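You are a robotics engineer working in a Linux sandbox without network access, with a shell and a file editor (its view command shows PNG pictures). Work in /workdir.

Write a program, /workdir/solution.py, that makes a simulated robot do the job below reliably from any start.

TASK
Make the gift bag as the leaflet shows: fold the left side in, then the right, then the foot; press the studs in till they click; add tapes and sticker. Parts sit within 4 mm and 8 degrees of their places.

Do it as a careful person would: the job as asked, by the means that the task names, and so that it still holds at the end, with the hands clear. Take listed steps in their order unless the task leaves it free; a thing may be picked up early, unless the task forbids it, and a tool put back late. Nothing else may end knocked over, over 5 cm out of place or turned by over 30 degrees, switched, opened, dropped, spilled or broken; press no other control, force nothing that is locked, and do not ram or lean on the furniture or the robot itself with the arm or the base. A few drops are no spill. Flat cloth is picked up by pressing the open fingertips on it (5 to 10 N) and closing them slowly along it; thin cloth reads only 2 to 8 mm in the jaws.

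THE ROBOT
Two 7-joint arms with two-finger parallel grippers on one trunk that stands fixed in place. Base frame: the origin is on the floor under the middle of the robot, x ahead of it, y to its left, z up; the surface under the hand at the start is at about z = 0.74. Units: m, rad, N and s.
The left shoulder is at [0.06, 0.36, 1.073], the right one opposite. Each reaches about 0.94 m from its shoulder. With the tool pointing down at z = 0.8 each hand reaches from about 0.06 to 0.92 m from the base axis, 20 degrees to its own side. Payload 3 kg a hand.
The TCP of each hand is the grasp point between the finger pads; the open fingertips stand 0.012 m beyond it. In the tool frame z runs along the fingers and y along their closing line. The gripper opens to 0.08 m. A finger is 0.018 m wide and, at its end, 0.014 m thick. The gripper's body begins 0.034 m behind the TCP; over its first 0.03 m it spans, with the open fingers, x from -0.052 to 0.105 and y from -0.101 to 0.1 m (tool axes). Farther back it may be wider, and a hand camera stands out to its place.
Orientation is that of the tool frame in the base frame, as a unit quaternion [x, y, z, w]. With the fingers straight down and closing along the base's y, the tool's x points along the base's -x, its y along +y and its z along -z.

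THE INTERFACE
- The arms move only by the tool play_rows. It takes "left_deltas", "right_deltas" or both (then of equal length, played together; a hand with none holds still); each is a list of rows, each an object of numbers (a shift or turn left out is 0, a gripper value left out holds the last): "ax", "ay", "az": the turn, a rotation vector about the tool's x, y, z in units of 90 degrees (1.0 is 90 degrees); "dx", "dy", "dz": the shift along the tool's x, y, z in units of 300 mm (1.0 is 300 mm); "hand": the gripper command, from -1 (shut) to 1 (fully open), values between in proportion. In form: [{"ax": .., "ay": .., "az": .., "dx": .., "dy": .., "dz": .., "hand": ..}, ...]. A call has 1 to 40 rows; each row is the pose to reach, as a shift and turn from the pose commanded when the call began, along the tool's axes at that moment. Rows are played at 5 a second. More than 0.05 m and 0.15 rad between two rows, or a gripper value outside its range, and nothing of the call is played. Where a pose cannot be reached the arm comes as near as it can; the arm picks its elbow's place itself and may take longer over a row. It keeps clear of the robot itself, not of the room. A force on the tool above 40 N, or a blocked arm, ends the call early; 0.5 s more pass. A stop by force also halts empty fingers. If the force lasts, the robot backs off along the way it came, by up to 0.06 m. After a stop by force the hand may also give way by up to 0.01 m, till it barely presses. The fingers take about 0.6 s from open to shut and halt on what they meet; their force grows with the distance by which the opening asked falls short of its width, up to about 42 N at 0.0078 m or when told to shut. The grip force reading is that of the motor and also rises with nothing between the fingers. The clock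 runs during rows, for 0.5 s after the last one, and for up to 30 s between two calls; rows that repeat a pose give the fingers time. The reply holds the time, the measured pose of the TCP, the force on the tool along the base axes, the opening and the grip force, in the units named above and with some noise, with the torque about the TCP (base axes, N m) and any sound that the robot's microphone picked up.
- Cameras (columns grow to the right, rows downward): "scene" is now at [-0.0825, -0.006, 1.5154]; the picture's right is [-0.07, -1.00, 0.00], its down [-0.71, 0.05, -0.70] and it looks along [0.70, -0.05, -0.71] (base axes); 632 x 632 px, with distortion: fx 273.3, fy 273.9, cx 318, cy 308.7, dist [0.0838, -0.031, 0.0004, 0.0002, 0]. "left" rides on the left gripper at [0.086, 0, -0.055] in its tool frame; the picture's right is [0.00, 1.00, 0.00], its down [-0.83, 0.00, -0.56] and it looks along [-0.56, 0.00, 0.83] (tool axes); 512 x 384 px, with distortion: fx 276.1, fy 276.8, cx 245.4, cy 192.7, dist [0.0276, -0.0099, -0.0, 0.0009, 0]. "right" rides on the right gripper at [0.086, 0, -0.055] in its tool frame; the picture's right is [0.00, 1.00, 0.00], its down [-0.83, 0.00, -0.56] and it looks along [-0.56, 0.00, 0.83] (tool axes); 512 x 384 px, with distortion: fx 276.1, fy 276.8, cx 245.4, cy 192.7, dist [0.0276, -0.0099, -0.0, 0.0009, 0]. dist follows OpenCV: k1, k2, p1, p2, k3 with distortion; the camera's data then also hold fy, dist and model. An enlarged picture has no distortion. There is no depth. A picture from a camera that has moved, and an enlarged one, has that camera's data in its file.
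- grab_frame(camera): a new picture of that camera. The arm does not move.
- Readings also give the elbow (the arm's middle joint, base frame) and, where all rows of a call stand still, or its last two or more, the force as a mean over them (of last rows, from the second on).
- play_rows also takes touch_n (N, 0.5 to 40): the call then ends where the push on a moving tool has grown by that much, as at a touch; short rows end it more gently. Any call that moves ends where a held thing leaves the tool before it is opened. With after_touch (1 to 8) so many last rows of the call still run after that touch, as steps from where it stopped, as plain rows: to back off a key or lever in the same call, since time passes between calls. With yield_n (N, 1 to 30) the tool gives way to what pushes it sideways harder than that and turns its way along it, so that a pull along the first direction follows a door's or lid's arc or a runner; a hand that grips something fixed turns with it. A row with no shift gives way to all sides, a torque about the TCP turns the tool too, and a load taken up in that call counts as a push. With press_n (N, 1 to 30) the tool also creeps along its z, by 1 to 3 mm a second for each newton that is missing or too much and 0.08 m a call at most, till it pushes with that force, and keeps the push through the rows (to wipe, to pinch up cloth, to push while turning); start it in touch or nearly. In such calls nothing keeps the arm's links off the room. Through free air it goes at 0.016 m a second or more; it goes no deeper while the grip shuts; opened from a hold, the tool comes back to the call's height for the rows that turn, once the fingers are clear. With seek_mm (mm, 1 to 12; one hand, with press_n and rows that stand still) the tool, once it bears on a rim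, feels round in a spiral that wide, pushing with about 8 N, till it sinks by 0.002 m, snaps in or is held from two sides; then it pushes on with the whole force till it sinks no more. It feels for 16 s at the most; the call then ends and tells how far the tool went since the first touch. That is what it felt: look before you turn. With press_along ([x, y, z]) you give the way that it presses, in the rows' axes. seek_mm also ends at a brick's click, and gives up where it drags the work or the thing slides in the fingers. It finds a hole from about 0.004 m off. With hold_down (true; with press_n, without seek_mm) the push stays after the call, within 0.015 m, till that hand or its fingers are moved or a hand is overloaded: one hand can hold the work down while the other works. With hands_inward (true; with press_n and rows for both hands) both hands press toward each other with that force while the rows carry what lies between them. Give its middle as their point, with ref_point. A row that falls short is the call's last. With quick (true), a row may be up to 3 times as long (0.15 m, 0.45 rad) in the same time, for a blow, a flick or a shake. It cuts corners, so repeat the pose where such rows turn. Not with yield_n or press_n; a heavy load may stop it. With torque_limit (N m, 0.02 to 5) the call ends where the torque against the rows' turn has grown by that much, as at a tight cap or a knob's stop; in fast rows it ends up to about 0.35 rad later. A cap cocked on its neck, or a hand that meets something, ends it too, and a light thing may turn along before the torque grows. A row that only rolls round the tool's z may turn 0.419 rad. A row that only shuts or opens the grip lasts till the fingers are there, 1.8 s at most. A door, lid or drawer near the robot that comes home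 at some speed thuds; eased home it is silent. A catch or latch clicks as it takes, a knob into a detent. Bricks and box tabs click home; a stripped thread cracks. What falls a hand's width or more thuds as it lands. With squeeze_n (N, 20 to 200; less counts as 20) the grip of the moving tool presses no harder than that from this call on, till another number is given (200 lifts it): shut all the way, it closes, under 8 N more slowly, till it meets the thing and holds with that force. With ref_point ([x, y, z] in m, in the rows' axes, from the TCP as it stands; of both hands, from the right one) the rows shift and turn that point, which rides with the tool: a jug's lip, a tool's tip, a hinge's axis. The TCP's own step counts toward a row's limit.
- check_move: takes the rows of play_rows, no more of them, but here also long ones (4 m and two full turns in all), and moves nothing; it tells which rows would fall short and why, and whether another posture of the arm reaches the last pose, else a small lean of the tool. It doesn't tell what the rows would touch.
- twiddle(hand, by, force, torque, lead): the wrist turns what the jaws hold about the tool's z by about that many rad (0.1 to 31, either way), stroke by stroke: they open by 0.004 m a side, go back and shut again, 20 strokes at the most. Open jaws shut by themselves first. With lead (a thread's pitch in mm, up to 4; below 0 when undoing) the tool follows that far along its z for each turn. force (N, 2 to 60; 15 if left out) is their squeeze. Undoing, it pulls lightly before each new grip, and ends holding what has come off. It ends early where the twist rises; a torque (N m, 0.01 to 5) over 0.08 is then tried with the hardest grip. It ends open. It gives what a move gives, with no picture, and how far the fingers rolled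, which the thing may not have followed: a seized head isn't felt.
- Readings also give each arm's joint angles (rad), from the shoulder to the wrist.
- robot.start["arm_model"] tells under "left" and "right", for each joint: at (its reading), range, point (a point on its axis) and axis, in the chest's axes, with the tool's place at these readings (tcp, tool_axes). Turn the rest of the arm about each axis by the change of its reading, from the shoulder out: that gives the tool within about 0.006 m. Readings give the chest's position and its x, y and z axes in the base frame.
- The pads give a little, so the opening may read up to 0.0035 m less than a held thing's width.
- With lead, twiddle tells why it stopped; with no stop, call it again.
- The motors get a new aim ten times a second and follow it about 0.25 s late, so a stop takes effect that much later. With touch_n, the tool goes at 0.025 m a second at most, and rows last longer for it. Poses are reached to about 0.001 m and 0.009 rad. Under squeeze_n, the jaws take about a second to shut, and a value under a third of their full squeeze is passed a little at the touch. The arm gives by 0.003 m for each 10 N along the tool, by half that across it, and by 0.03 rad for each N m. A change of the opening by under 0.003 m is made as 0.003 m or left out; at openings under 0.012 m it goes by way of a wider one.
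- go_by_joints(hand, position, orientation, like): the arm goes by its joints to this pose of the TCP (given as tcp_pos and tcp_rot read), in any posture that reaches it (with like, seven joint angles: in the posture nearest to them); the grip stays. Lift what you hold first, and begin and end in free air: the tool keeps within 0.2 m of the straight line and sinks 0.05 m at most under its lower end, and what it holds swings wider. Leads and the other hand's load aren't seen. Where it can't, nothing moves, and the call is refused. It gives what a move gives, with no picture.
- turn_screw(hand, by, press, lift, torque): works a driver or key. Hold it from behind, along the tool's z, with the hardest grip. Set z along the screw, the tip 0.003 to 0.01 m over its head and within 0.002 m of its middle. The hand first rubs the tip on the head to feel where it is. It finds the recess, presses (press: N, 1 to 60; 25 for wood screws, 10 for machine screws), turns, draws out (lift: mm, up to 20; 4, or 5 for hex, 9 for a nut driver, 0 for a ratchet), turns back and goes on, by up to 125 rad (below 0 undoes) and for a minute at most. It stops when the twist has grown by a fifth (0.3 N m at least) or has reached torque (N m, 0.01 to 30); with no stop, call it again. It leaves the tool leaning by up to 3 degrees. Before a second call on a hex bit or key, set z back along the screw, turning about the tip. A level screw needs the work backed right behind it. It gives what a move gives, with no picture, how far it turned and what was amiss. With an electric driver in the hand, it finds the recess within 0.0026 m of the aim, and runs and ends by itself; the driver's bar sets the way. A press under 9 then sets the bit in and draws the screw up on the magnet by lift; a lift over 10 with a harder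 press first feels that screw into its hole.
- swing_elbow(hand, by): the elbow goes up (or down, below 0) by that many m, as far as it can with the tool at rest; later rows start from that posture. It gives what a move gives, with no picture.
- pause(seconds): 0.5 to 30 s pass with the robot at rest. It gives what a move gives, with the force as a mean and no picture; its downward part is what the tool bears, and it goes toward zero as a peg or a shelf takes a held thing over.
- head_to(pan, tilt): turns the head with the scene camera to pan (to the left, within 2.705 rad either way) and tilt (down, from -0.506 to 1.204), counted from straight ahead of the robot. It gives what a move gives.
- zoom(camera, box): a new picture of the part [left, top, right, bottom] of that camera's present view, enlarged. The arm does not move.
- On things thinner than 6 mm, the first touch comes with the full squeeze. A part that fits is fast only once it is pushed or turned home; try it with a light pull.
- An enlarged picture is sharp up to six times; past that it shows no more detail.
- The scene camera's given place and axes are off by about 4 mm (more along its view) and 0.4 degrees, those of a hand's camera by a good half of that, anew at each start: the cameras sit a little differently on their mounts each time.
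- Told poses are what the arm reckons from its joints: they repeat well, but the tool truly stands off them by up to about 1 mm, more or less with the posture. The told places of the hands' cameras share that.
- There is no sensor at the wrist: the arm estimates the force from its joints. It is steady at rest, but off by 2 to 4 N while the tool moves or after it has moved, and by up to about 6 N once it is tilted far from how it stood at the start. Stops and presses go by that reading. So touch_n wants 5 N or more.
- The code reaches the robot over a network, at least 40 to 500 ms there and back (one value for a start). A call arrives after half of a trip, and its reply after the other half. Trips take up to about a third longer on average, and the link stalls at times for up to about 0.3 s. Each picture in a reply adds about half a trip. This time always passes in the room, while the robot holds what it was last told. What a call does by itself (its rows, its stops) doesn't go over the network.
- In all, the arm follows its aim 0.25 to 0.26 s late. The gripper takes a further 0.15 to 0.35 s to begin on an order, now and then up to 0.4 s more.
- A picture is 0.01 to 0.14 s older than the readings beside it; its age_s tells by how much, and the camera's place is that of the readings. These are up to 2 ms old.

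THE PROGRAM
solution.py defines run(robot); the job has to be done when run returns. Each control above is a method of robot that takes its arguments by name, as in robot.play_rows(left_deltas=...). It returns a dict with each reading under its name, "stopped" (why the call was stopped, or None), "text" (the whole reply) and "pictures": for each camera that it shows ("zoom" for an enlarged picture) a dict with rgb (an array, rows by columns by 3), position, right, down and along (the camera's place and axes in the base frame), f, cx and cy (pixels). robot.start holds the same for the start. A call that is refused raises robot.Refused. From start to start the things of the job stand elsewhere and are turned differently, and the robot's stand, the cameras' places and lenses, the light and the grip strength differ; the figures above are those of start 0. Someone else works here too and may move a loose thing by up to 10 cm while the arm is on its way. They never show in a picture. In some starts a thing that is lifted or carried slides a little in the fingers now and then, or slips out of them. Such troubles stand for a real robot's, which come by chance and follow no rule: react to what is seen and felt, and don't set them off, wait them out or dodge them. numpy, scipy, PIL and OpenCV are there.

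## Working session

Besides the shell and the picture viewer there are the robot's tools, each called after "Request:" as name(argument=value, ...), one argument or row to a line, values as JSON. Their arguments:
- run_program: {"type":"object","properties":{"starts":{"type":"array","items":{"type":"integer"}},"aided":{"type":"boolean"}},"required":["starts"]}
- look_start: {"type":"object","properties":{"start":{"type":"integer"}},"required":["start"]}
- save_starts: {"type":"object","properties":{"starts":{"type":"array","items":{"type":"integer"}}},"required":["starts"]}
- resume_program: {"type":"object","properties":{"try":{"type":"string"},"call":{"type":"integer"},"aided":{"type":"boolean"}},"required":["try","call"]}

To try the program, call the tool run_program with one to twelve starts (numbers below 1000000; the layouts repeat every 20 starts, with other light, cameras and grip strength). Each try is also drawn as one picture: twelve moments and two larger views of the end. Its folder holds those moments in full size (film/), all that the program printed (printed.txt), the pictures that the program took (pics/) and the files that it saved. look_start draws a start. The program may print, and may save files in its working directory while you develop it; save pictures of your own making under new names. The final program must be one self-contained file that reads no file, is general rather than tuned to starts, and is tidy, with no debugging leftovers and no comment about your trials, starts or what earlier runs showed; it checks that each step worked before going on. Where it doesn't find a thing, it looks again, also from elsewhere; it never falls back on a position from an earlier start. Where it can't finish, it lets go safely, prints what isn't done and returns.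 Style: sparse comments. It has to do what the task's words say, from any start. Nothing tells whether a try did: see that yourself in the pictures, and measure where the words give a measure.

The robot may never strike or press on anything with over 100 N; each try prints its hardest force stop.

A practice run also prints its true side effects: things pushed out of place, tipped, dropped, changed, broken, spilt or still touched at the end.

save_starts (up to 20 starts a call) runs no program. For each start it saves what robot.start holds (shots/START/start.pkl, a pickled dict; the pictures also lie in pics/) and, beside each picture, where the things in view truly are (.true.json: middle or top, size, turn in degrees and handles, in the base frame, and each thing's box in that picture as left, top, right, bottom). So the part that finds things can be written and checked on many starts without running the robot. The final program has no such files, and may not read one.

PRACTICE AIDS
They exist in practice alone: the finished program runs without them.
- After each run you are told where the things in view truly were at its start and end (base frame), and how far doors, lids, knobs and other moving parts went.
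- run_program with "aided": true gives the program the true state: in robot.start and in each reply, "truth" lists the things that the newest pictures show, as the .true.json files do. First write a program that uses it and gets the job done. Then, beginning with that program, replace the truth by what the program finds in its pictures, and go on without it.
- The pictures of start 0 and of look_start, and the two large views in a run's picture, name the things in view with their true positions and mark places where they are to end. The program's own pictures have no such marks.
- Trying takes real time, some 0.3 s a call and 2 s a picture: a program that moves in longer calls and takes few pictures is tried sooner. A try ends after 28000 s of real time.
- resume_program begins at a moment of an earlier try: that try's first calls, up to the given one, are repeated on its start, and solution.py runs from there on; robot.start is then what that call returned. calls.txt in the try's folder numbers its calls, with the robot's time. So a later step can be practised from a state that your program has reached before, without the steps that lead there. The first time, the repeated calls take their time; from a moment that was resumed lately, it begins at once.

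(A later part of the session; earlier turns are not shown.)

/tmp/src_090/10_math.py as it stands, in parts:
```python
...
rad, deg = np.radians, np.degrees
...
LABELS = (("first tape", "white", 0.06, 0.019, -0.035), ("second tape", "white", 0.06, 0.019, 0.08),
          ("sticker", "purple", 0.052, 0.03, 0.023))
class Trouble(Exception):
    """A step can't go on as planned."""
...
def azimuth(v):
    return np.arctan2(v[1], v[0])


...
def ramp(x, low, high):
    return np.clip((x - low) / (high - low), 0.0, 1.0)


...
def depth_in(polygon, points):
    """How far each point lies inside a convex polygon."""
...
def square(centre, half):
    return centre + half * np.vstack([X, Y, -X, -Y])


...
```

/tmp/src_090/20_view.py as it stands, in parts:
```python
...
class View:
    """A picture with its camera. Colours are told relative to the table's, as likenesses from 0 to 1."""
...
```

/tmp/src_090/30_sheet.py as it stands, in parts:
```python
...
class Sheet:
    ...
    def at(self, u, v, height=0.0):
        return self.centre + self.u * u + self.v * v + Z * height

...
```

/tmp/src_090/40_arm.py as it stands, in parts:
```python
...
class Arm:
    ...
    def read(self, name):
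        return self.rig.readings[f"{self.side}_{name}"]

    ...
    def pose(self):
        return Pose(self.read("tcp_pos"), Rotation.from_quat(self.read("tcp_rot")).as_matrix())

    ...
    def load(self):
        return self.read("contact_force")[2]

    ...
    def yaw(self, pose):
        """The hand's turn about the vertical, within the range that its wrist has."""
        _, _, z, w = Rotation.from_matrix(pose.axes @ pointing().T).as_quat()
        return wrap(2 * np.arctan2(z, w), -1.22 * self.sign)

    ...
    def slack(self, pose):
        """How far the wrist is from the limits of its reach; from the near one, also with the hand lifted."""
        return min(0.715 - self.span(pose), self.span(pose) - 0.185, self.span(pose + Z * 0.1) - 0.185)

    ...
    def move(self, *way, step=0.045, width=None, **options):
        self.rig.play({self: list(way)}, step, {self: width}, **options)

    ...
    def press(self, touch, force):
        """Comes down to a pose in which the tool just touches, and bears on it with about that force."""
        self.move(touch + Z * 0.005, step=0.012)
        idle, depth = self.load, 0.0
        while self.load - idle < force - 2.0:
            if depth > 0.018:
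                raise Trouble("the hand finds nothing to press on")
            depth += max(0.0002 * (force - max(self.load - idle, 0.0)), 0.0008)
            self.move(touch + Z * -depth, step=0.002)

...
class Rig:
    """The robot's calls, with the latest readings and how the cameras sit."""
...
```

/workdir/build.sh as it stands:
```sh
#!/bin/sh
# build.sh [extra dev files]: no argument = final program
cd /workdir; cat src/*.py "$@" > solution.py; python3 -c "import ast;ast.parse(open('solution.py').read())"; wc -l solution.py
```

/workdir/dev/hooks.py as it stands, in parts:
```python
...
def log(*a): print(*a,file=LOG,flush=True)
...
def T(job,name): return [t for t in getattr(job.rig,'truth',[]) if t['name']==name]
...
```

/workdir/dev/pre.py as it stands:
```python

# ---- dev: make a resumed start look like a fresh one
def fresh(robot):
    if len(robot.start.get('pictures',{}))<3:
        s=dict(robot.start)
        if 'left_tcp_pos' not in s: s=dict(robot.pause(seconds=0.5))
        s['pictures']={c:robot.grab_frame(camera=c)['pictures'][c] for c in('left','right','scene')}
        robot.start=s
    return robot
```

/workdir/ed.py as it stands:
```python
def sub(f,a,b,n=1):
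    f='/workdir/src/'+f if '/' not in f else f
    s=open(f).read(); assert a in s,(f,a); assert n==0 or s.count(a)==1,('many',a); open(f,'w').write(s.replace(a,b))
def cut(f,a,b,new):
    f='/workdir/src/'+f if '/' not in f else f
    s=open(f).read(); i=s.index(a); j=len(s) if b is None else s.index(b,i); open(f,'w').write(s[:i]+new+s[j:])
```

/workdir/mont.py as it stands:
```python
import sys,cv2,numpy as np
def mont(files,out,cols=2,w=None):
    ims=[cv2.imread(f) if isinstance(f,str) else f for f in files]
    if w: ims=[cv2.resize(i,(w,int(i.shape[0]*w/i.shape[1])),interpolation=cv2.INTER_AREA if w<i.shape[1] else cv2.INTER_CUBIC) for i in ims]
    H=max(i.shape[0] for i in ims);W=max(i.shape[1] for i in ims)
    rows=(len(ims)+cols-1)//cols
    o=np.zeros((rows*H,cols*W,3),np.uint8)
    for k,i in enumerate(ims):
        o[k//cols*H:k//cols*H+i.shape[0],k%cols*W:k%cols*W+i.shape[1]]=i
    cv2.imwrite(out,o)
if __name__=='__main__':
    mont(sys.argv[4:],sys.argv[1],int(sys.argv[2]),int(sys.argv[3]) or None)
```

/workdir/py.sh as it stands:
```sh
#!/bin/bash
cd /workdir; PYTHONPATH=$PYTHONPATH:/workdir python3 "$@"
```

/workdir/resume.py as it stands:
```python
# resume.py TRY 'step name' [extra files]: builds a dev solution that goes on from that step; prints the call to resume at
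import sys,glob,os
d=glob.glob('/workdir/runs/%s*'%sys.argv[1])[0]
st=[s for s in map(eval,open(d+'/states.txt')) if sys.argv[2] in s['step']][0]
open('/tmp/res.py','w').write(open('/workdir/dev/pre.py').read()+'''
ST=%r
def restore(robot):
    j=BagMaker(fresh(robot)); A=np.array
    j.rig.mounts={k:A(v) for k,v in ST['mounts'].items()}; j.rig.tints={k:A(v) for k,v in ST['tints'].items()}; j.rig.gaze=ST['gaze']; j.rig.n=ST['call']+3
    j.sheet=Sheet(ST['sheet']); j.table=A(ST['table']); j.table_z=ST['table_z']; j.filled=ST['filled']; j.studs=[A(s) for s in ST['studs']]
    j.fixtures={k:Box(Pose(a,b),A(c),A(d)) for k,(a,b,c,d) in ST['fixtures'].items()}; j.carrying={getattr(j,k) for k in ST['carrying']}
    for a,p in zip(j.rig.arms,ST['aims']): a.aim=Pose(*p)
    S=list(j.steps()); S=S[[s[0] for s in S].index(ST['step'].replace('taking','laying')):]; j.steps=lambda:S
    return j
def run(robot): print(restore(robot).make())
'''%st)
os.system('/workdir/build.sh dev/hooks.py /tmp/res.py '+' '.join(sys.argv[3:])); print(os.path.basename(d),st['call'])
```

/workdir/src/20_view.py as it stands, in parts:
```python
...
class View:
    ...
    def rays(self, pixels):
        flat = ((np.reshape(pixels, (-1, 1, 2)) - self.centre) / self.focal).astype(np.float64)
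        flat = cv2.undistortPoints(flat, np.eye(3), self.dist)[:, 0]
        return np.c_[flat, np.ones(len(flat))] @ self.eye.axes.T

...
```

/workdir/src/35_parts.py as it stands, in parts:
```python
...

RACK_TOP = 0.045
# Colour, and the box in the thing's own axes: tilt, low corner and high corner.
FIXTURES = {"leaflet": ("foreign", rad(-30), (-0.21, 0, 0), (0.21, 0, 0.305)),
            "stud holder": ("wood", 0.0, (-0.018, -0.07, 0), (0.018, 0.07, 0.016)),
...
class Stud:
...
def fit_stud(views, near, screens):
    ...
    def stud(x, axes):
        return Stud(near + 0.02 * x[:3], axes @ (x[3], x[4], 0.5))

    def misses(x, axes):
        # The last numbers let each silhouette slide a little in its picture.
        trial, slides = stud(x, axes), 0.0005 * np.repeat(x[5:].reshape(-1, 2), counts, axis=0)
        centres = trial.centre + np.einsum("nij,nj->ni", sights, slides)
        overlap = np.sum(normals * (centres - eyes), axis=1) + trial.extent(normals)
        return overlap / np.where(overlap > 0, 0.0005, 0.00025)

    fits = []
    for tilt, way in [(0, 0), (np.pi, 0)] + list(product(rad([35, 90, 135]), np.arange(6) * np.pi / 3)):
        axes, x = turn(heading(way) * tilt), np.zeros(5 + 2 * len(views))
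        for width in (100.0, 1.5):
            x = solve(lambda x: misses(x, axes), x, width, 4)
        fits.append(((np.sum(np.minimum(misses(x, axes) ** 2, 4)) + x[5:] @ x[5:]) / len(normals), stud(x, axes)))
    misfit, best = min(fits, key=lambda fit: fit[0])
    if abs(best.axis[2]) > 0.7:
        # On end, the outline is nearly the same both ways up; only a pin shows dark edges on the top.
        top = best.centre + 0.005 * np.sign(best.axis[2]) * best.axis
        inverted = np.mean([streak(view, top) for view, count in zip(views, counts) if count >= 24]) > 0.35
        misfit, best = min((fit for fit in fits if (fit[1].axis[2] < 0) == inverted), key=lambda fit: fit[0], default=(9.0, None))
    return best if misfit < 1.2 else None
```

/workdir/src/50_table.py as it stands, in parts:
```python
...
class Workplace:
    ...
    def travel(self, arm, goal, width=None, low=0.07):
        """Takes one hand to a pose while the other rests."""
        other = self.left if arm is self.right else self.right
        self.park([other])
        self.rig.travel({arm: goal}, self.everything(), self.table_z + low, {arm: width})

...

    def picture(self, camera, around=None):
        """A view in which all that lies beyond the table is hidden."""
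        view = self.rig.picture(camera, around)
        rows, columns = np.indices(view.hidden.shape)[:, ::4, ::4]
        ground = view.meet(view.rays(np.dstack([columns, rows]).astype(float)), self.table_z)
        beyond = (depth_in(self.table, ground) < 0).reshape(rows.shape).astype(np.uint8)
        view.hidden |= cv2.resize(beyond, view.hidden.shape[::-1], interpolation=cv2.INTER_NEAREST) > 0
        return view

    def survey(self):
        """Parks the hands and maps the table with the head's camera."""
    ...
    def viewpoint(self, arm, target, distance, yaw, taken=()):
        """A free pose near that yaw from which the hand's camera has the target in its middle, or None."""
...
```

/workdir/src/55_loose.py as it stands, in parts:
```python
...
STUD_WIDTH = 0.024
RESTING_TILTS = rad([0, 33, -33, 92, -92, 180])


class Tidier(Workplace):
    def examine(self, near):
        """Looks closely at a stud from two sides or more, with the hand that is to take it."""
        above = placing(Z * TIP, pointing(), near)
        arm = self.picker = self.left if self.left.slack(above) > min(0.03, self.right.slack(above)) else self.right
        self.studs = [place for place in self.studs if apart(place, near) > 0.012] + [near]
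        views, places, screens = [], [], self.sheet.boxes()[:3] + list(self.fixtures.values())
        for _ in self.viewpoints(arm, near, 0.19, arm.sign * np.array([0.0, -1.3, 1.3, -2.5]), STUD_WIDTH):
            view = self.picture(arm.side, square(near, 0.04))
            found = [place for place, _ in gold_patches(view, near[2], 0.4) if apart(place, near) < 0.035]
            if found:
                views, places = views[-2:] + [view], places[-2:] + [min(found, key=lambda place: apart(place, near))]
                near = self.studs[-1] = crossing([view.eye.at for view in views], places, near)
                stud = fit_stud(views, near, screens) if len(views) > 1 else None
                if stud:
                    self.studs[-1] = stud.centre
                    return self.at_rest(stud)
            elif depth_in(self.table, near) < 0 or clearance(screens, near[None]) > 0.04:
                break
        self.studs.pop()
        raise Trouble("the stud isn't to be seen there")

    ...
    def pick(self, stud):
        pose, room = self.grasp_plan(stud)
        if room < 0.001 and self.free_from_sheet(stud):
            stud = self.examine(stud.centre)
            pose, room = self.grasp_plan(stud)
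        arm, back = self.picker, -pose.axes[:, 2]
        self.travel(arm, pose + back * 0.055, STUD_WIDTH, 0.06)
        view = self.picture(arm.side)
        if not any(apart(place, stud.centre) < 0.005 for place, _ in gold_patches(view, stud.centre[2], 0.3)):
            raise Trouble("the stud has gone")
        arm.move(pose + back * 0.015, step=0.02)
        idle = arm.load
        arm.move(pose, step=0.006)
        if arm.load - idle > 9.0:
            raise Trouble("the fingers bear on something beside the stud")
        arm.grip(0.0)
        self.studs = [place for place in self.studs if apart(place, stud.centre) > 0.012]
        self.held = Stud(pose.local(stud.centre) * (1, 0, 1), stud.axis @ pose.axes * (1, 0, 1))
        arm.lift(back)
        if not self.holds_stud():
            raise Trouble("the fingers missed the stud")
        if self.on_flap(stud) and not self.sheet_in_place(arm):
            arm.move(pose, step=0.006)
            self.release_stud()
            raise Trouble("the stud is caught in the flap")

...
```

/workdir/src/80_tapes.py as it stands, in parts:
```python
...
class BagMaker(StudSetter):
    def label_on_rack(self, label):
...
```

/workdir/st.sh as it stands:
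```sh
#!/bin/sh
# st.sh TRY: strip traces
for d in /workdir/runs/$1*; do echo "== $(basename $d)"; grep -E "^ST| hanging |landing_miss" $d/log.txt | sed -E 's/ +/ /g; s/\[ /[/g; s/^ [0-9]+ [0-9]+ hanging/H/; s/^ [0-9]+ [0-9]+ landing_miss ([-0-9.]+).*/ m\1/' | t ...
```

View /tmp/m.png

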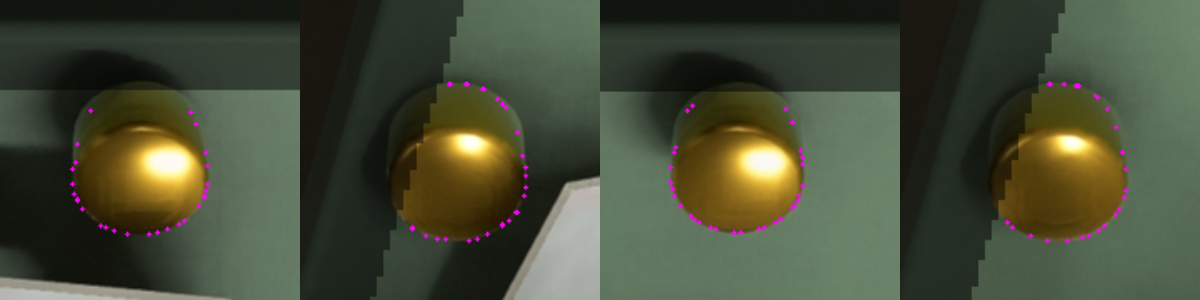

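```bash
cd /workdir && cat > /tmp/e.py <<'EOF'
from ed import *
f='35_parts.py'
sub(f,'''RACK_TOP = 0.045
''','''RACK_TOP = 0.045
RESTING_TILTS = rad([0, 33, -33, 92, -92, 180])
''')
sub('55_loose.py','RESTING_TILTS = rad([0, 33, -33, 92, -92, 180])\n','')
sub(f,'''        fits.append(((np.sum(np.minimum(misses(x, axes) ** 2, 4)) + x[5:] @ x[5:]) / len(normals), stud(x, axes)))
''','''        unlikely = 0.15 * ramp(np.abs(RESTING_TILTS - stud(x, axes).tilt).min(), rad(10), rad(20))
        fits.append(((np.sum(np.minimum(misses(x, axes) ** 2, 4)) + x[5:] @ x[5:]) / len(normals) + unlikely, stud(x, axes)))
''')
sub(f,'''        misfit, best = min((fit for fit in fits if (fit[1].axis[2] < 0) == inverted), key=lambda fit: fit[0], default=(9.0, None))''','''        fits = [fit for fit in fits if fit[1].axis[2] * (-1 if inverted else 1) > 0.7]
        misfit, best = min(fits, key=lambda fit: fit[0], default=(9.0, None))''')
f='50_table.py'
sub(f,'''    def picture(self, camera, around=None):
        """A view in which all that lies beyond the table is hidden."""''','''    def picture(self, camera, around=None, margin=0.0):
        """A view in which all that lies farther than a margin beyond the table is hidden."""''')
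sub(f,'depth_in(self.table, ground) < 0)','depth_in(self.table, ground) < -margin)')
sub('55_loose.py','square(near, 0.04))','square(near, 0.04), 0.04)')
sub('55_loose.py','view = self.picture(arm.side)\n','view = self.picture(arm.side, margin=0.02)\n')
EOF
./py.sh /tmp/e.py; python3 /tmp/ud3.py | sed 's/np.float64//g' | cut -c1-120; sed -n 100,110p runs/096_start70/calls.txt | tr '\n' ';'; for s in 75 82; do grep -B7 -m1 "stopped in row" runs/096_start$s/log.txt | sed -E 's/ +/ /g' | cut -c1-130; grep -A2 -m1 "stopped in row" runs/096_start$s/log.txt | tail -1| cut -c1-110; done
cat > dev/seek.py <<'EOF'
def run(robot):
    j=restore(robot); print(j.right.pose.at,j.left.pose.at,j.right.read('contact_force'),j.left.read('contact_force'))
    print([(t['name'],t['centre'],t.get('now')) for t in T(j,'printed sheet')+T(j,'printed sheet right flap')])
    j.rig.picture('left'); j.rig.picture('right')
    print([(t['name'],t['centre'],t.get('now')) for t in T(j,'printed sheet')+T(j,'printed sheet right flap')])
EOF
python3 resume.py 096_start70 'folding the right' dev/seek.py
```

```text
[48, 48] [((0.5), 179, 748), ((0.5), 179, 749), ((0.5), 180, 749), ((0.54), 175, 749), ((0.55), 0, 751), ((0.59), 5, 751
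[34, 31] [((0.4), 176, 748), ((0.42), 7, 750), ((0.45), 178, 748), ((0.56), 69, 750), ((0.65), 109, 750), ((0.72), 116, 
[48, 48] [((0.44), 178, 748), ((0.45), 179, 748), ((0.45), 180, 748), ((0.49), 1, 750), ((0.49), 2, 750), ((0.49), 3, 75
[35, 32] [((0.36), 179, 747), ((0.38), 6, 749), ((0.46), 10, 749), ((0.47), 173, 748), ((0.52), 71, 749), ((0.68), 105, 
100 154.6 s play_rows;101 155.6 s play_rows;102 157.0 s play_rows;103 157.7 s play_rows;104 157.8 s grab_frame;105 159.0 s play_rows;106 165.6 s play_rows;107 166.3 s play_rows;108 167.8 s play_rows;109 169.4 s play_rows;110 171.0 s play_rows; 37 59 >drag [ 0. -30. 0.]
 39 66 refit S(0.393 0.078 -95) err [ 0.4 -0.2 0.3] 0.4 ang [20. 20. 33.] true ['19.5', '19.5', '32.0']
 44 72 press right want 15 load 14.8 depth 6.4 sunk -0.2
 48 78 survey S(0.393 0.049 -95) err [-1. -0.1 0.3] 0.2 ang [19. 21. 33.] true ['', '', ''] studs [[390, 353], [524, 308], [459, 3
 48 78 free_shift [ 20. -60. 0.] cost 0.130 room 0.011
 51 84 refit S(0.394 0.050 -95) err [-0.3 1. 0.3] 0.2 ang [20. 19. 35.] true ['19.1', '19.5', '32.0']
 56 90 press right want 14 load 14.1 depth 5.2 sunk -0.2
 ! 61 [] stopped in row 5 (left hand): the force on the tool passed its limit at 40 N (the readings are from after the stop); the 
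  66   107  survey S(0.393 0.043 -95) err [0.  0.1 0.3] 0.1 ang [92. 20. 33.] true ['', '', ''] studs [[391, 3
 58 103 survey S(0.426 -0.110 -109) err [-0.6 -0.4 0.2] -0.1 ang [17. 20. 32.] true ['', '19.5', ''] studs [[440, 257], [491, 141]
 58 103 free_shift [0. 0. 0.] cost 0.004 room 0.022
 65 122 survey S(0.451 -0.134 -91) err [-0.8 -0.4 0.1] -0.2 ang [17. 19. 32.] true ['', '18.8', ''] studs [[440, 257], [521, 258],
 65 122 >fold 0
 65 122 free_shift [-10. -20. -0.] cost 0.022 room 0.014
 68 128 refit S(0.452 -0.134 -91) err [0.2 0.3 0.1] 0.1 ang [17. 19. 27.] true ['16.7', '18.8', '32.0']
 72 134 press right want 14 load 11.8 depth 3.8 sunk -0.4
 ! 77 [] stopped in row 5 (left hand): the force on the tool passed its limit at 40 N (the readings are from after the stop); the 
  83   154  survey S(0.452 -0.141 -91) err [-1.1  0.1  0.1] 0.2 ang [96. 19. 32.] true ['', '18.8', ''] studs 
1745 solution.py
096_start70 83
```

Request:
resume_program(
  try="096_start70",
  call=107,
  aided=true,
)

```text
start 70: the program ran to its end; ended at 167 s after 5 calls; force stops 0; side effects: sheet bag left is still touched; sheet bag right is still touched; picture: runs/102_start70/film.png
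truly, at the start (base frame, m): printed sheet middle [0.393, 0.0, 0.74], turned -97.0 degrees; white tape strip middle [0.37, -0.305, 0.785], turned -98.0 degrees; white tape strip middle [0.43, -0.313, 0.785], turned -98.0 degrees; purple sticker middle [0.494, -0.32, 0.786], turned -98.0 degrees; gold press stud middle [0.483, 0.331, 0.747], turned 76.0 degrees; stud holder middle [0.418, 0.29, 0.748], turned -90.0 degrees; printed sheet left flap middle [0.409, 0.123, 0.756], turned to 19.7 degrees (shut 180.0, open 0.0); leaflet middle [0.681, 0.042, 0.873], turned -91.0 degrees; tape strip holder middle [0.432, -0.334, 0.762], turned -98.0 degrees; printed sheet foot flap middle [0.266, 0.015, 0.751], turned to 32.0 degrees (shut 180.0, open 0.0); printed sheet right flap middle [0.38, -0.123, 0.756], turned to 19.7 degrees (shut 180.0, open 0.0)
truly, at the end (base frame, m): printed sheet middle [0.433, 0.035, 0.74], turned -97.0 degrees; white tape strip middle [0.37, -0.305, 0.785], turned -98.0 degrees; white tape strip middle [0.43, -0.313, 0.785], turned -98.0 degrees; purple sticker middle [0.494, -0.32, 0.786], turned -98.0 degrees; printed sheet right flap middle [0.429, -0.009, 0.77], turned to 143.9 degrees (shut 180.0, open 0.0); printed sheet left flap middle [0.439, 0.068, 0.742], turned to 180.3 degrees (shut 180.0, open 0.0); printed sheet foot flap middle [0.306, 0.051, 0.751], turned to 32.0 degrees (shut 180.0, open 0.0); stud holder middle [0.418, 0.29, 0.748], turned -90.0 degrees; leaflet middle [0.681, 0.042, 0.873], turned -91.0 degrees; tape strip holder middle [0.432, -0.334, 0.762], turned -98.0 degrees
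truly, parts that move: printed sheet left flap turns from 180 (shut) to 0 (open) degrees: 19.7 at the start, 19.1 to 180.3 on the way, 180.3 at the end; printed sheet foot flap turns from 180 (shut) to 0 (open) degrees: 32 at the start, 32 to 32 on the way, 32 at the end; printed sheet right flap turns from 180 (shut) to 0 (open) degrees: 19.7 at the start, 19.6 to 156 on the way, 143.9 at the end
[ 0.4 -0.   0.8] [0.4 0.1 0.8] [-0.1, -1.3, -0.6] [-0.1, -2.1, 13.3]
[]
[('printed sheet', [0.433, 0.035, 0.74], None), ('printed sheet right flap', [0.429, -0.009, 0.77], 143.9)]
```

```bash
cd /workdir && d=$(ls -d runs/* | tail -1); python3 mont.py /tmp/m.png 3 440 runs/096_start70/pics/$(ls runs/096_start70/pics | grep right.png | sed -n 9p) $(ls $d/pics/*_left.png | tail -1) $(ls $d/pics/*_right.png | tail -1)
```

```text
(no output)
```

View /tmp/m.png

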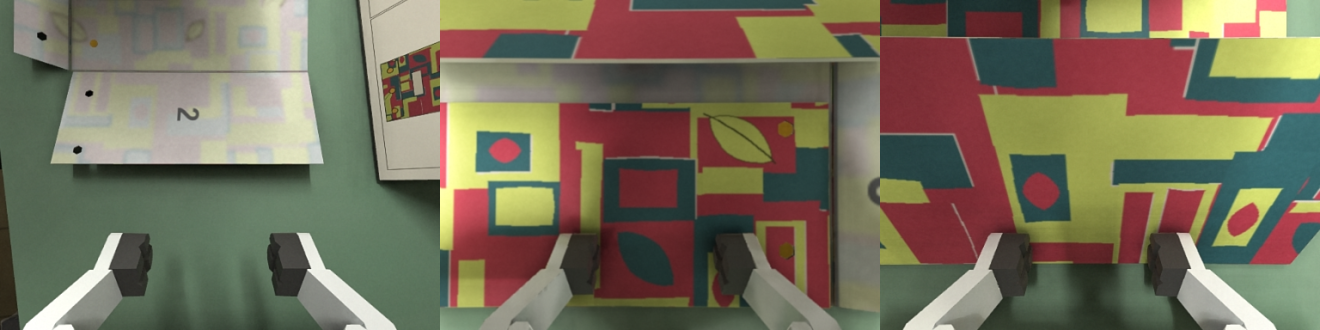

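```bash
cd /workdir; grep -h "want 25" runs/09[06]*/log.txt | sed -E 's/.*load ([0-9.]+) depth ([0-9.]+) sunk (.*)/\1,\2,\3/' | tr '\n' ' '
```

```text
24.0,9.6,0.1 20.2,12.5,-0.4 24.8,11.1,-0.7 25.3,10.1,0.0 26.3,9.2,-0.9 25.8,7.9,-0.8 23.8,10.3,0.5 22.1,7.2,-0.5 25.4,7.7,-0.5 24.7,8.1,0.3 23.0,11.3,-0.5 23.5,6.5,-1.0 23.3,8.5,0.6 26.4,8.5,-0.8 26.5,9.3,-0.4 26.2,9.8,0.6 26.5,9.6,-0.4 23.2,6.7,-0.6 23.3,9.9,0.3 24.9,10.4,-0.3 26.1,9.1,-1.1 25.9,9.4,0.6 24.2,7.9,-0.9 25.4,9.5,-0.3 24.9,8.1,-0.1 24.6,9.3,-0.4 25.6,6.0,-0.8 24.5,9.6,0.4 26.1,8.7,-0.5 26.1,8.5,-0.8 23.0,7.0,0.1 26.3,8.6,-0.5 27.2,7.1,-0.9 22.9,9.6,0.5 25.6,9.1,0.2 23.5,8.7,-0.8 23.7,6.6,0.4 24.6,9.9,-0.5 25.5,8.7,-1.0 27.1,8.6,0.5 25.1,8.9,-0.6 27.2,9.2,-0.8 23.0,8.5,-0.0 25.7,9.4,-0.4 26.6,7.6,-1.1 25.3,11.3,0.5 19.7,15.1,-0.4 23.4,10.1,-0.7 25.0,9.8,0.2 24.5,9.4,-0.5 23.2,7.5,-0.7 22.0,8.3,0.4 25.7,7.8,-0.7 27.2,9.0,-0.6 
```

```bash
cd /workdir && cat > /tmp/e.py <<'EOF'
from ed import *
f='40_arm.py'
sub(f,'''        self.move(touch + Z * 0.005, step=0.012)
        idle, depth = self.load, 0.0
''','''        self.move(self.aim + Z * (touch.at[2] + 0.005 - self.aim.at[2]), step=0.012)
        idle, depth = self.load, 0.0
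        self.move(touch + Z * 0.001, step=0.002)
''')
sub(f,'''            if depth > 0.018:
                raise Trouble("the hand finds nothing to press on")
            depth += max(0.0002 * (force - max(self.load - idle, 0.0)), 0.0008)''','''            if depth > 0.018:
                raise Trouble("the hand finds nothing to press on")
            depth += max(0.0002 * (force - max(self.load - idle, 0.0)), 0.0008)''')
EOF
./py.sh /tmp/e.py; ./lg.sh 096_start82 'refit|free_shift|press' 130 | awk '($1>=184 && $1<=200) || ($1>=262 && $1<=352) || $1=="!" && $2>180 && $2<200' | cut -c1-130; ./st.sh 096 200 | grep -A3 -E "start(80|82|81)"; grep label_err runs/096_start80/log.txt | head -2
```

```text
 184 327 examine at [557.4 81.8 747.3] tilt 92 az 139 err [-0.1 -0.5 0.3] true tilt 92
 184 327 grasp_plan yaw -41 pitch -15 at [-2.5 -0. 8.3] room 0.0045
 ! 188 [] stopped in row 3 (left hand): the force on the tool passed its limit at 40 N (the readings are from after the stop); the
 188 333 >recover 
 192 338 survey S(0.457 -0.068 -90) err [ 2.1 -0.5 0.2] -0.3 ang [180. 180. 164.] studs [[557, 81], [440, 257], [521, 258]]
 196 347 examine at [440.4 259.6 749.2] tilt 0 az 0 err [ 0.4 -0.4 0.2] true tilt 0
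 196 347 grasp_plan yaw 0 pitch 0 at [0. 0. 8.] room 0.0181
 262 456 set_aside [540. 260. 749.5] pitch 33
 266 463 examine at [540.5 260. 749.2] tilt 0 az 0 err [-0.5 -0. 0.2] true tilt 0
 266 463 grasp_plan yaw 0 pitch 0 at [0. 0. 8.] room 0.0389
 272 472 pick left w 0.0119
 280 484 push_home True
 282 487 >attempt laying the first tape
 285 493 survey S(0.453 -0.067 -90) err [ 2.2 -0.1 0.2] 0.4 ang [180. 180. 166.] studs []
 289 503 >recover 
 292 510 survey S(0.453 -0.067 -90) err [ 2.3 -0.1 0.2] 0.4 ang [180. 180. 166.] studs []
 293 510 survey S(0.453 -0.067 -90) err [ 2.4 -0.1 0.3] 0.4 ang [180. 180. 166.] studs []
 297 521 >recover 
 300 527 survey S(0.453 -0.067 -90) err [ 2.3 -0.1 0.3] 0.4 ang [180. 180. 166.] studs []
 301 527 survey S(0.453 -0.067 -90) err [ 2.4 -0.1 0.3] 0.4 ang [180. 180. 166.] studs []
 305 538 >recover 
 308 544 survey S(0.453 -0.067 -90) err [ 2.3 -0.1 0.3] 0.4 ang [180. 180. 166.] studs []
 309 544 survey S(0.453 -0.067 -90) err [ 2.4 -0.1 0.3] 0.4 ang [180. 180. 166.] studs []
 313 556 >recover 
 316 562 survey S(0.453 -0.067 -90) err [ 2.3 -0.1 0.3] 0.4 ang [180. 180. 166.] studs []
 317 562 survey S(0.453 -0.067 -90) err [ 2.3 -0.1 0.3] 0.4 ang [180. 180. 167.] studs []
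 326 585 peel w 0.0000
 331 595 hanging x 1.3 p 1.6 skew -0.9 free 40
 336 606 landing_miss -0.3 b[ 2 -1] [11 2 24] 0/43 |
 347 621 >attempt smoothing the first tape
 349 623 label_error seen [ 1.5 -34.5] 1.4 true [(array([ 0.8, -34. , 5. ]), -1.0)]
 352 636 >attempt laying the second tape
== 096_start80

H x 1.4 p 19.3 skew 0.9 m0.0 :: 1N b[0 -1] [-4 1 25] 0/9 | 1N b[0 -1] [-3 1 25] 0/46 | 2N b[2 0] [-6 -1 15] -3/9 | 2N b[3 -1] [-15 0 4] -3/7 | up b[2 -1] [-14 -1 4] -2/5 |
H x 0.6 p 2.8 skew 0.0 m0.6 :: 1N b[1 -1] [9 1 17] 0/13 | -0N b[-2 0] [7 1 16] 1/10 | 4N b[-6 -1] [9 2 16] 0/7 | 2N b[-10 -1] [-6 4 19] -1/30 | up b[-10 -1] [-31 12 51] 171/91 |
--
== 096_start81

H x -1.2 p 2.5 skew 1.7 m0.5 :: 0N b[0 1] [8 -1 17] 0/13 | 0N b[0 1] [5 -1 17] 0/18 | 8N b[-1 2] [6 -1 16] 0/22 | 7N b[-1 2] [0 0 6] 0/8 | up b[-1 2] [0 0 4] 0/1 |
H x -1.2 p 2.2 skew 0.0 m0.6 :: 0N b[1 0] [8 0 17] 0/12 | 0N b[-2 1] [6 -1 17] 0/8 | 4N b[-8 3] [9 -1 16] 0/10 | 5N b[-9 4] [1 -1 4] -4/4 | up b[-10 3] [1 -1 5] -4/4 |
--
== 096_start82

H x 1.3 p 1.6 skew -0.9 m-0.3 :: 1N b[2 0] [9 1 17] 0/10 | 1N b[-4 0] [8 1 16] -1/6 | 7N b[-13 -1] [11 1 15] 0/7 | 6N b[-13 -1] [2 1 4] -1/0 | up b[-13 -1] [1 1 5] -1/0 |
H x 1.2 p 1.6 skew 0.0 m2.2 m0.0 :: -0N b[0 -1] [8 3 15] 0/6 | -0N b[0 -1] [5 3 16] 0/10 | 7N b[0 -2] [6 3 16] 0/21 | 9N b[2 -1] [0 3 8] 0/15 | up b[1 -2] [0 2 4] 0/1 |
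 260   477  label_error seen [-14.  -36.3] 0.0 true [(array([-14.4, -36.3,   4. ]), -2.0)]
 313   592  label_error  true []
```

```bash
cd /workdir && python3 - <<'EOF'
import glob
fs=[f.split('/')[-1][:-4] for f in sorted(glob.glob('runs/096_start80/pics/*.png'))]
i=max(k for k,f in enumerate(fs) if f.endswith('left')); print(fs[i:i+42])
EOF
grep -E "hanging|peel" runs/096_start80/log.txt
```

```text
['310_left', '322_zoom', '324_right', '333_right', '337_zoom', '340_right', '342_zoom', '343_right', '345_right', '347_right', '349_right', '351_right', '354_right', '356_right', '358_right', '360_zoom', '362_right', '364_right', '367_zoom', '369_right', '371_right', '374_zoom', '376_right', '378_right', '380_zoom', '383_right', '385_right', '388_zoom', '390_right', '392_right']
 237   435  peel w 0.0000
 242   446  hanging x 1.4 p 19.3 skew 0.9 free 40
 287   545  peel w 0.0000
 293   556  hanging x 0.6 p 2.8 skew 0.0 free 40
```

```bash
cd /workdir && python3 - <<'EOF'
import glob,json,os
fs=sorted(glob.glob('runs/096_start80/pics/*.png'))
z=[f for f in fs if f.endswith('zoom.png') and abs(json.load(open(f[:-4]+'.json'))['position'][2]-1.15)<0.3 and json.load(open(f[:-4]+'.json'))['position'][0]>0.1 and int(f.split('/')[-1][:3])>270]
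print([f[-12:] for f in z]); print([f.split('/')[-1][:-4] for f in fs if 270<int(f.split('/')[-1][:3])<310])
EOF
```

```text
['282_zoom.png', '337_zoom.png']
['278_right', '282_zoom', '285_right', '287_zoom', '288_right', '290_right', '292_right', '294_right', '297_right', '299_right', '301_right', '308_zoom']
```

```bash
cd /workdir && P=runs/096_start80/pics; python3 mont.py /tmp/m.png 4 330 $P/278_right.png $P/282_zoom.png $P/285_right.png $P/337_zoom.png $P/345_right.png $P/347_right.png $P/349_right.png $P/351_right.png
```

```text
(no output)
```

View /tmp/m.png

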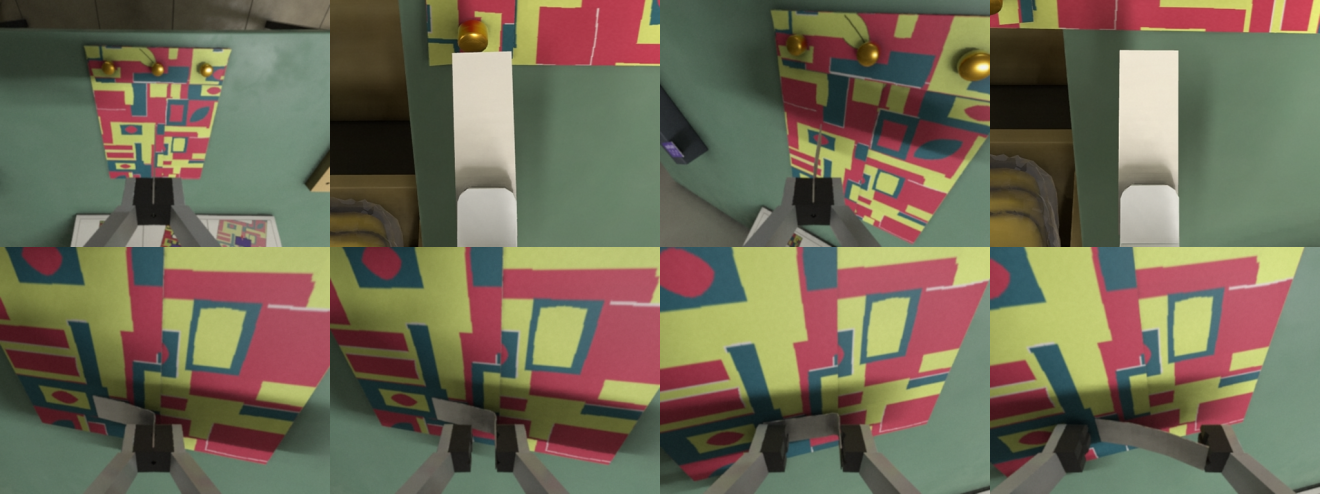

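```bash
cd /workdir && cat > rel.py <<'EOF'
# rel.py TRY: per release: p, then (bag u shift, strip u) at each stage, final v / turn
import sys,glob,re
for d in sorted(glob.glob('/workdir/runs/%s*'%sys.argv[1])):
    o=[];p=''
    for l in open(d+'/log.txt'):
        m=re.search(r'hanging x (\S+) p (\S+) .*free (\d+)',l)
        if m: p='p%s%s'%(m[2],'' if int(m[3])>30 else '!')
        if l.startswith('ST'):
            S=re.findall(r'(-?\d+N|up) b\[\s*(-?\d+)\s+(-?\d+)\] \[\s*(-?\d+)\s+(-?\d+)\s+(-?\d+)\] (-?\d+)/(\d+)',l)
            if S: o.append(p+' '+' '.join('%d:%s'%(int(s[1])-int(S[0][1]),s[3]) for s in S[1:])+' v%s a%s'%(S[-1][4],S[-1][6]))
    print(d[-2:],' | '.join(o))
EOF
python3 rel.py 096
```

```text
64 p1.9 0:5 0:5 1:-1 0:-1 v0 a1 | p2.8 0:3 0:4 1:-1 1:-1 v0 a1 | p2.5 -6:5 -10:7 -9:-2 -9:-2 v0 a0
65 p1.9 -1:3 0:3 2:-2 1:-2 v-1 a0 | p1.9 0:2 1:2 2:-2 1:-2 v-1 a0 | p3.7 0:1 1:3 0:-1 -1:-1 v0 a0
67 p2.2 0:4 0:4 1:-1 1:-1 v0 a0 | p2.2 -4:8 -8:10 -8:1 -9:1 v0 a-2 | p2.8 0:3 6:0 7:-1 6:0 v0 a-1
69 p3.4 -6:8 -11:9 -11:0 -11:-1 v1 a-1 | p1.6 0:5 0:5 1:-1 0:-1 v-1 a-1 | p1.9 0:3 0:5 2:-1 2:-2 v0 a-1
70 
73 p1.9 -7:9 -15:11 -14:1 -15:2 v1 a-1 | p1.6 0:6 0:6 0:1 -1:1 v1 a-1 | p2.8 0:4 -1:5 0:1 0:1 v0 a-1
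75 p5.2 -7:8 -15:10 -14:0 -15:1 v-2 a0 | p1.9 0:5 0:4 1:0 0:0 v0 a0 | p4.3 -5:6 -9:10 -7:0 -8:0 v-1 a-1
76 p3.1 -6:8 -15:11 -13:0 -13:-1 v1 a0 | p2.8 0:4 0:5 1:0 0:-1 v-1 a0 | p4.3 -5:7 -10:9 -8:1 -9:1 v-1 a0
78 
80 p19.3 0:-3 2:-6 3:-15 2:-14 v-1 a-2 | p2.8 -3:7 -7:9 -11:-6 -11:-31 v12 a171
81 p2.5 0:5 -1:6 -1:0 -1:0 v0 a0 | p2.2 -3:6 -9:9 -10:1 -11:1 v-1 a-4 | p2.8 0:3 0:5 2:0 1:0 v0 a-1
82 p1.6 -6:8 -15:11 -15:2 -15:1 v1 a-1 | p1.6 0:5 0:6 2:0 1:0 v2 a0 | p2.5 0:3 1:3 4:-1 3:-1 v1 a1
```

```bash
cd /workdir && cat > /tmp/hg.py <<'EOF'
import glob,re,json,os
exec(''.join(open(f).read() for f in sorted(glob.glob('/workdir/src/*.py'))))
from PIL import Image
out=[]
for d in sorted(glob.glob('/workdir/runs/096*')):
    st=[eval(l) for l in open(d+'/states.txt')][-1]
    for f in sorted(glob.glob(d+'/pics/*_zoom.png')):
        j=json.load(open(f[:-4]+'.json'))
        if j['position'][0]>0.1 and j['position'][2]>1.0 and j['along'][1]<-0.6:
            v=View(dict(j,rgb=np.array(Image.open(f).convert('RGB'))),'left',np.zeros(6),np.array(st['tints']['left']))
            out.append(np.hstack([cv2.resize(x[:,130:382],(84,128),interpolation=cv2.INTER_AREA) for x in (v.rgb[...,::-1],np.dstack([v.foreign,v.strip,v.strip])*255.)]))
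print(len(out)); out+=[out[0]*0]*(-len(out)%8)
cv2.imwrite('/tmp/m.png',np.vstack([np.hstack(out[i:i+8]) for i in range(0,len(out),8)]))
EOF
python3 /tmp/hg.py
cat > dev/seek.py <<'EOF'
def run(robot):
    j=restore(robot); j.survey(); _c=Rig.call
    def c(self,name,**k):
        r=_c(self,name,**k)
        if name=='play_rows': print(np.round(r['right_tcp_pos'],3).tolist(),r['right_joint angles'],r['text'][:110].replace('\n',' '))
        return r
    Rig.call=c
    pose=j.label_on_rack(LABELS[0]); p=j.viewpoint(j.right,pose.at,0.2,azimuth(pose.axes[:,1])); print(p.at*1e3,deg(j.right.yaw(p)),j.right.slack(p),p.axes[:,2]*100)
    try: j.travel(j.right,p,0.04)
    except Trouble as t: print(t)
    print([(q['range']) for q in robot.start.get('arm_model',{}).get('right',{}).get('joints',[])])
EOF
python3 resume.py 096_start82 'laying the first' dev/seek.py
```

```text
29
1752 solution.py
096_start82 282[ WARN:0@1.708] global loadsave.cpp:1063 imwrite_ Unsupported depth image for selected encoder is fallbacked to CV_8U.
```

Request:
resume_program(
  try="096_start82",
  call=282,
  aided=true,
)

```text
start 82: the program ran to its end; ended at 499 s after 7 calls; force stops 2, the hardest at 40 N; side effects: none; picture: runs/103_start82/film.png
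truly, at the start (base frame, m): printed sheet middle [0.427, -0.11, 0.74], turned -109.0 degrees; white tape strip middle [0.34, -0.448, 0.785], turned -74.0 degrees; white tape strip middle [0.398, -0.432, 0.785], turned -74.0 degrees; purple sticker middle [0.46, -0.412, 0.786], turned -74.0 degrees; gold press stud middle [0.49, 0.142, 0.747], turned -99.0 degrees; gold press stud middle [0.439, -0.093, 0.748], turned 32.0 degrees; gold press stud middle [0.521, -0.063, 0.748], turned -70.0 degrees; printed sheet left flap middle [0.468, 0.007, 0.756], turned to 19.5 degrees (shut 180.0, open 0.0); leaflet middle [0.685, -0.098, 0.873], turned -92.0 degrees; stud holder middle [0.418, 0.19, 0.748], turned -90.0 degrees; printed sheet foot flap middle [0.306, -0.068, 0.751], turned to 32.0 degrees (shut 180.0, open 0.0); tape strip holder middle [0.408, -0.45, 0.762], turned -74.0 degrees; printed sheet right flap middle [0.388, -0.227, 0.756], turned to 19.5 degrees (shut 180.0, open 0.0)
truly, at the end (base frame, m): printed sheet middle [0.451, -0.067, 0.74], turned -90.0 degrees; white tape strip middle [0.34, -0.448, 0.785], turned -74.0 degrees; white tape strip middle [0.398, -0.432, 0.785], turned -74.0 degrees; purple sticker middle [0.46, -0.412, 0.786], turned -74.0 degrees; gold press stud middle [0.363, -0.122, 0.749], turned 57.0 degrees; gold press stud middle [0.362, -0.067, 0.749], turned 33.0 degrees; gold press stud middle [0.362, -0.012, 0.749], turned -100.0 degrees; tape strip holder middle [0.408, -0.45, 0.762], turned -74.0 degrees; printed sheet right flap middle [0.453, -0.101, 0.744], turned to 179.7 degrees (shut 180.0, open 0.0); printed sheet foot flap middle [0.361, -0.067, 0.745], turned to 179.6 degrees (shut 180.0, open 0.0);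 box lid middle [0.58, 0.82, 0.897], turned -90.0 degrees
truly, parts that move: printed sheet left flap turns from 180 (shut) to 0 (open) degrees: 19.5 at the start, 15.7 to 180.3 on the way, 179.6 at the end; printed sheet foot flap turns from 180 (shut) to 0 (open) degrees: 32 at the start, 32 to 180.3 on the way, 179.6 at the end; printed sheet right flap turns from 180 (shut) to 0 (open) degrees: 19.5 at the start, 18.8 to 180.3 on the way, 179.7 at the end
[ 336.6 -449.6  898.6] 15.530171815388107 0.05813562789226395 [-19.1  -5.3 -98. ]
[0.335, -0.45, 0.898] [0.016, -0.38, -0.335, 2.936, -0.339, 0.771, -0.288] clock: 499.1 left_tcp_pos: [0.4199, 0.4802, 1.0997] left_tcp_rot: [0.0, 1.0, -0.001, -0.001] left_contact_forc
[]
```

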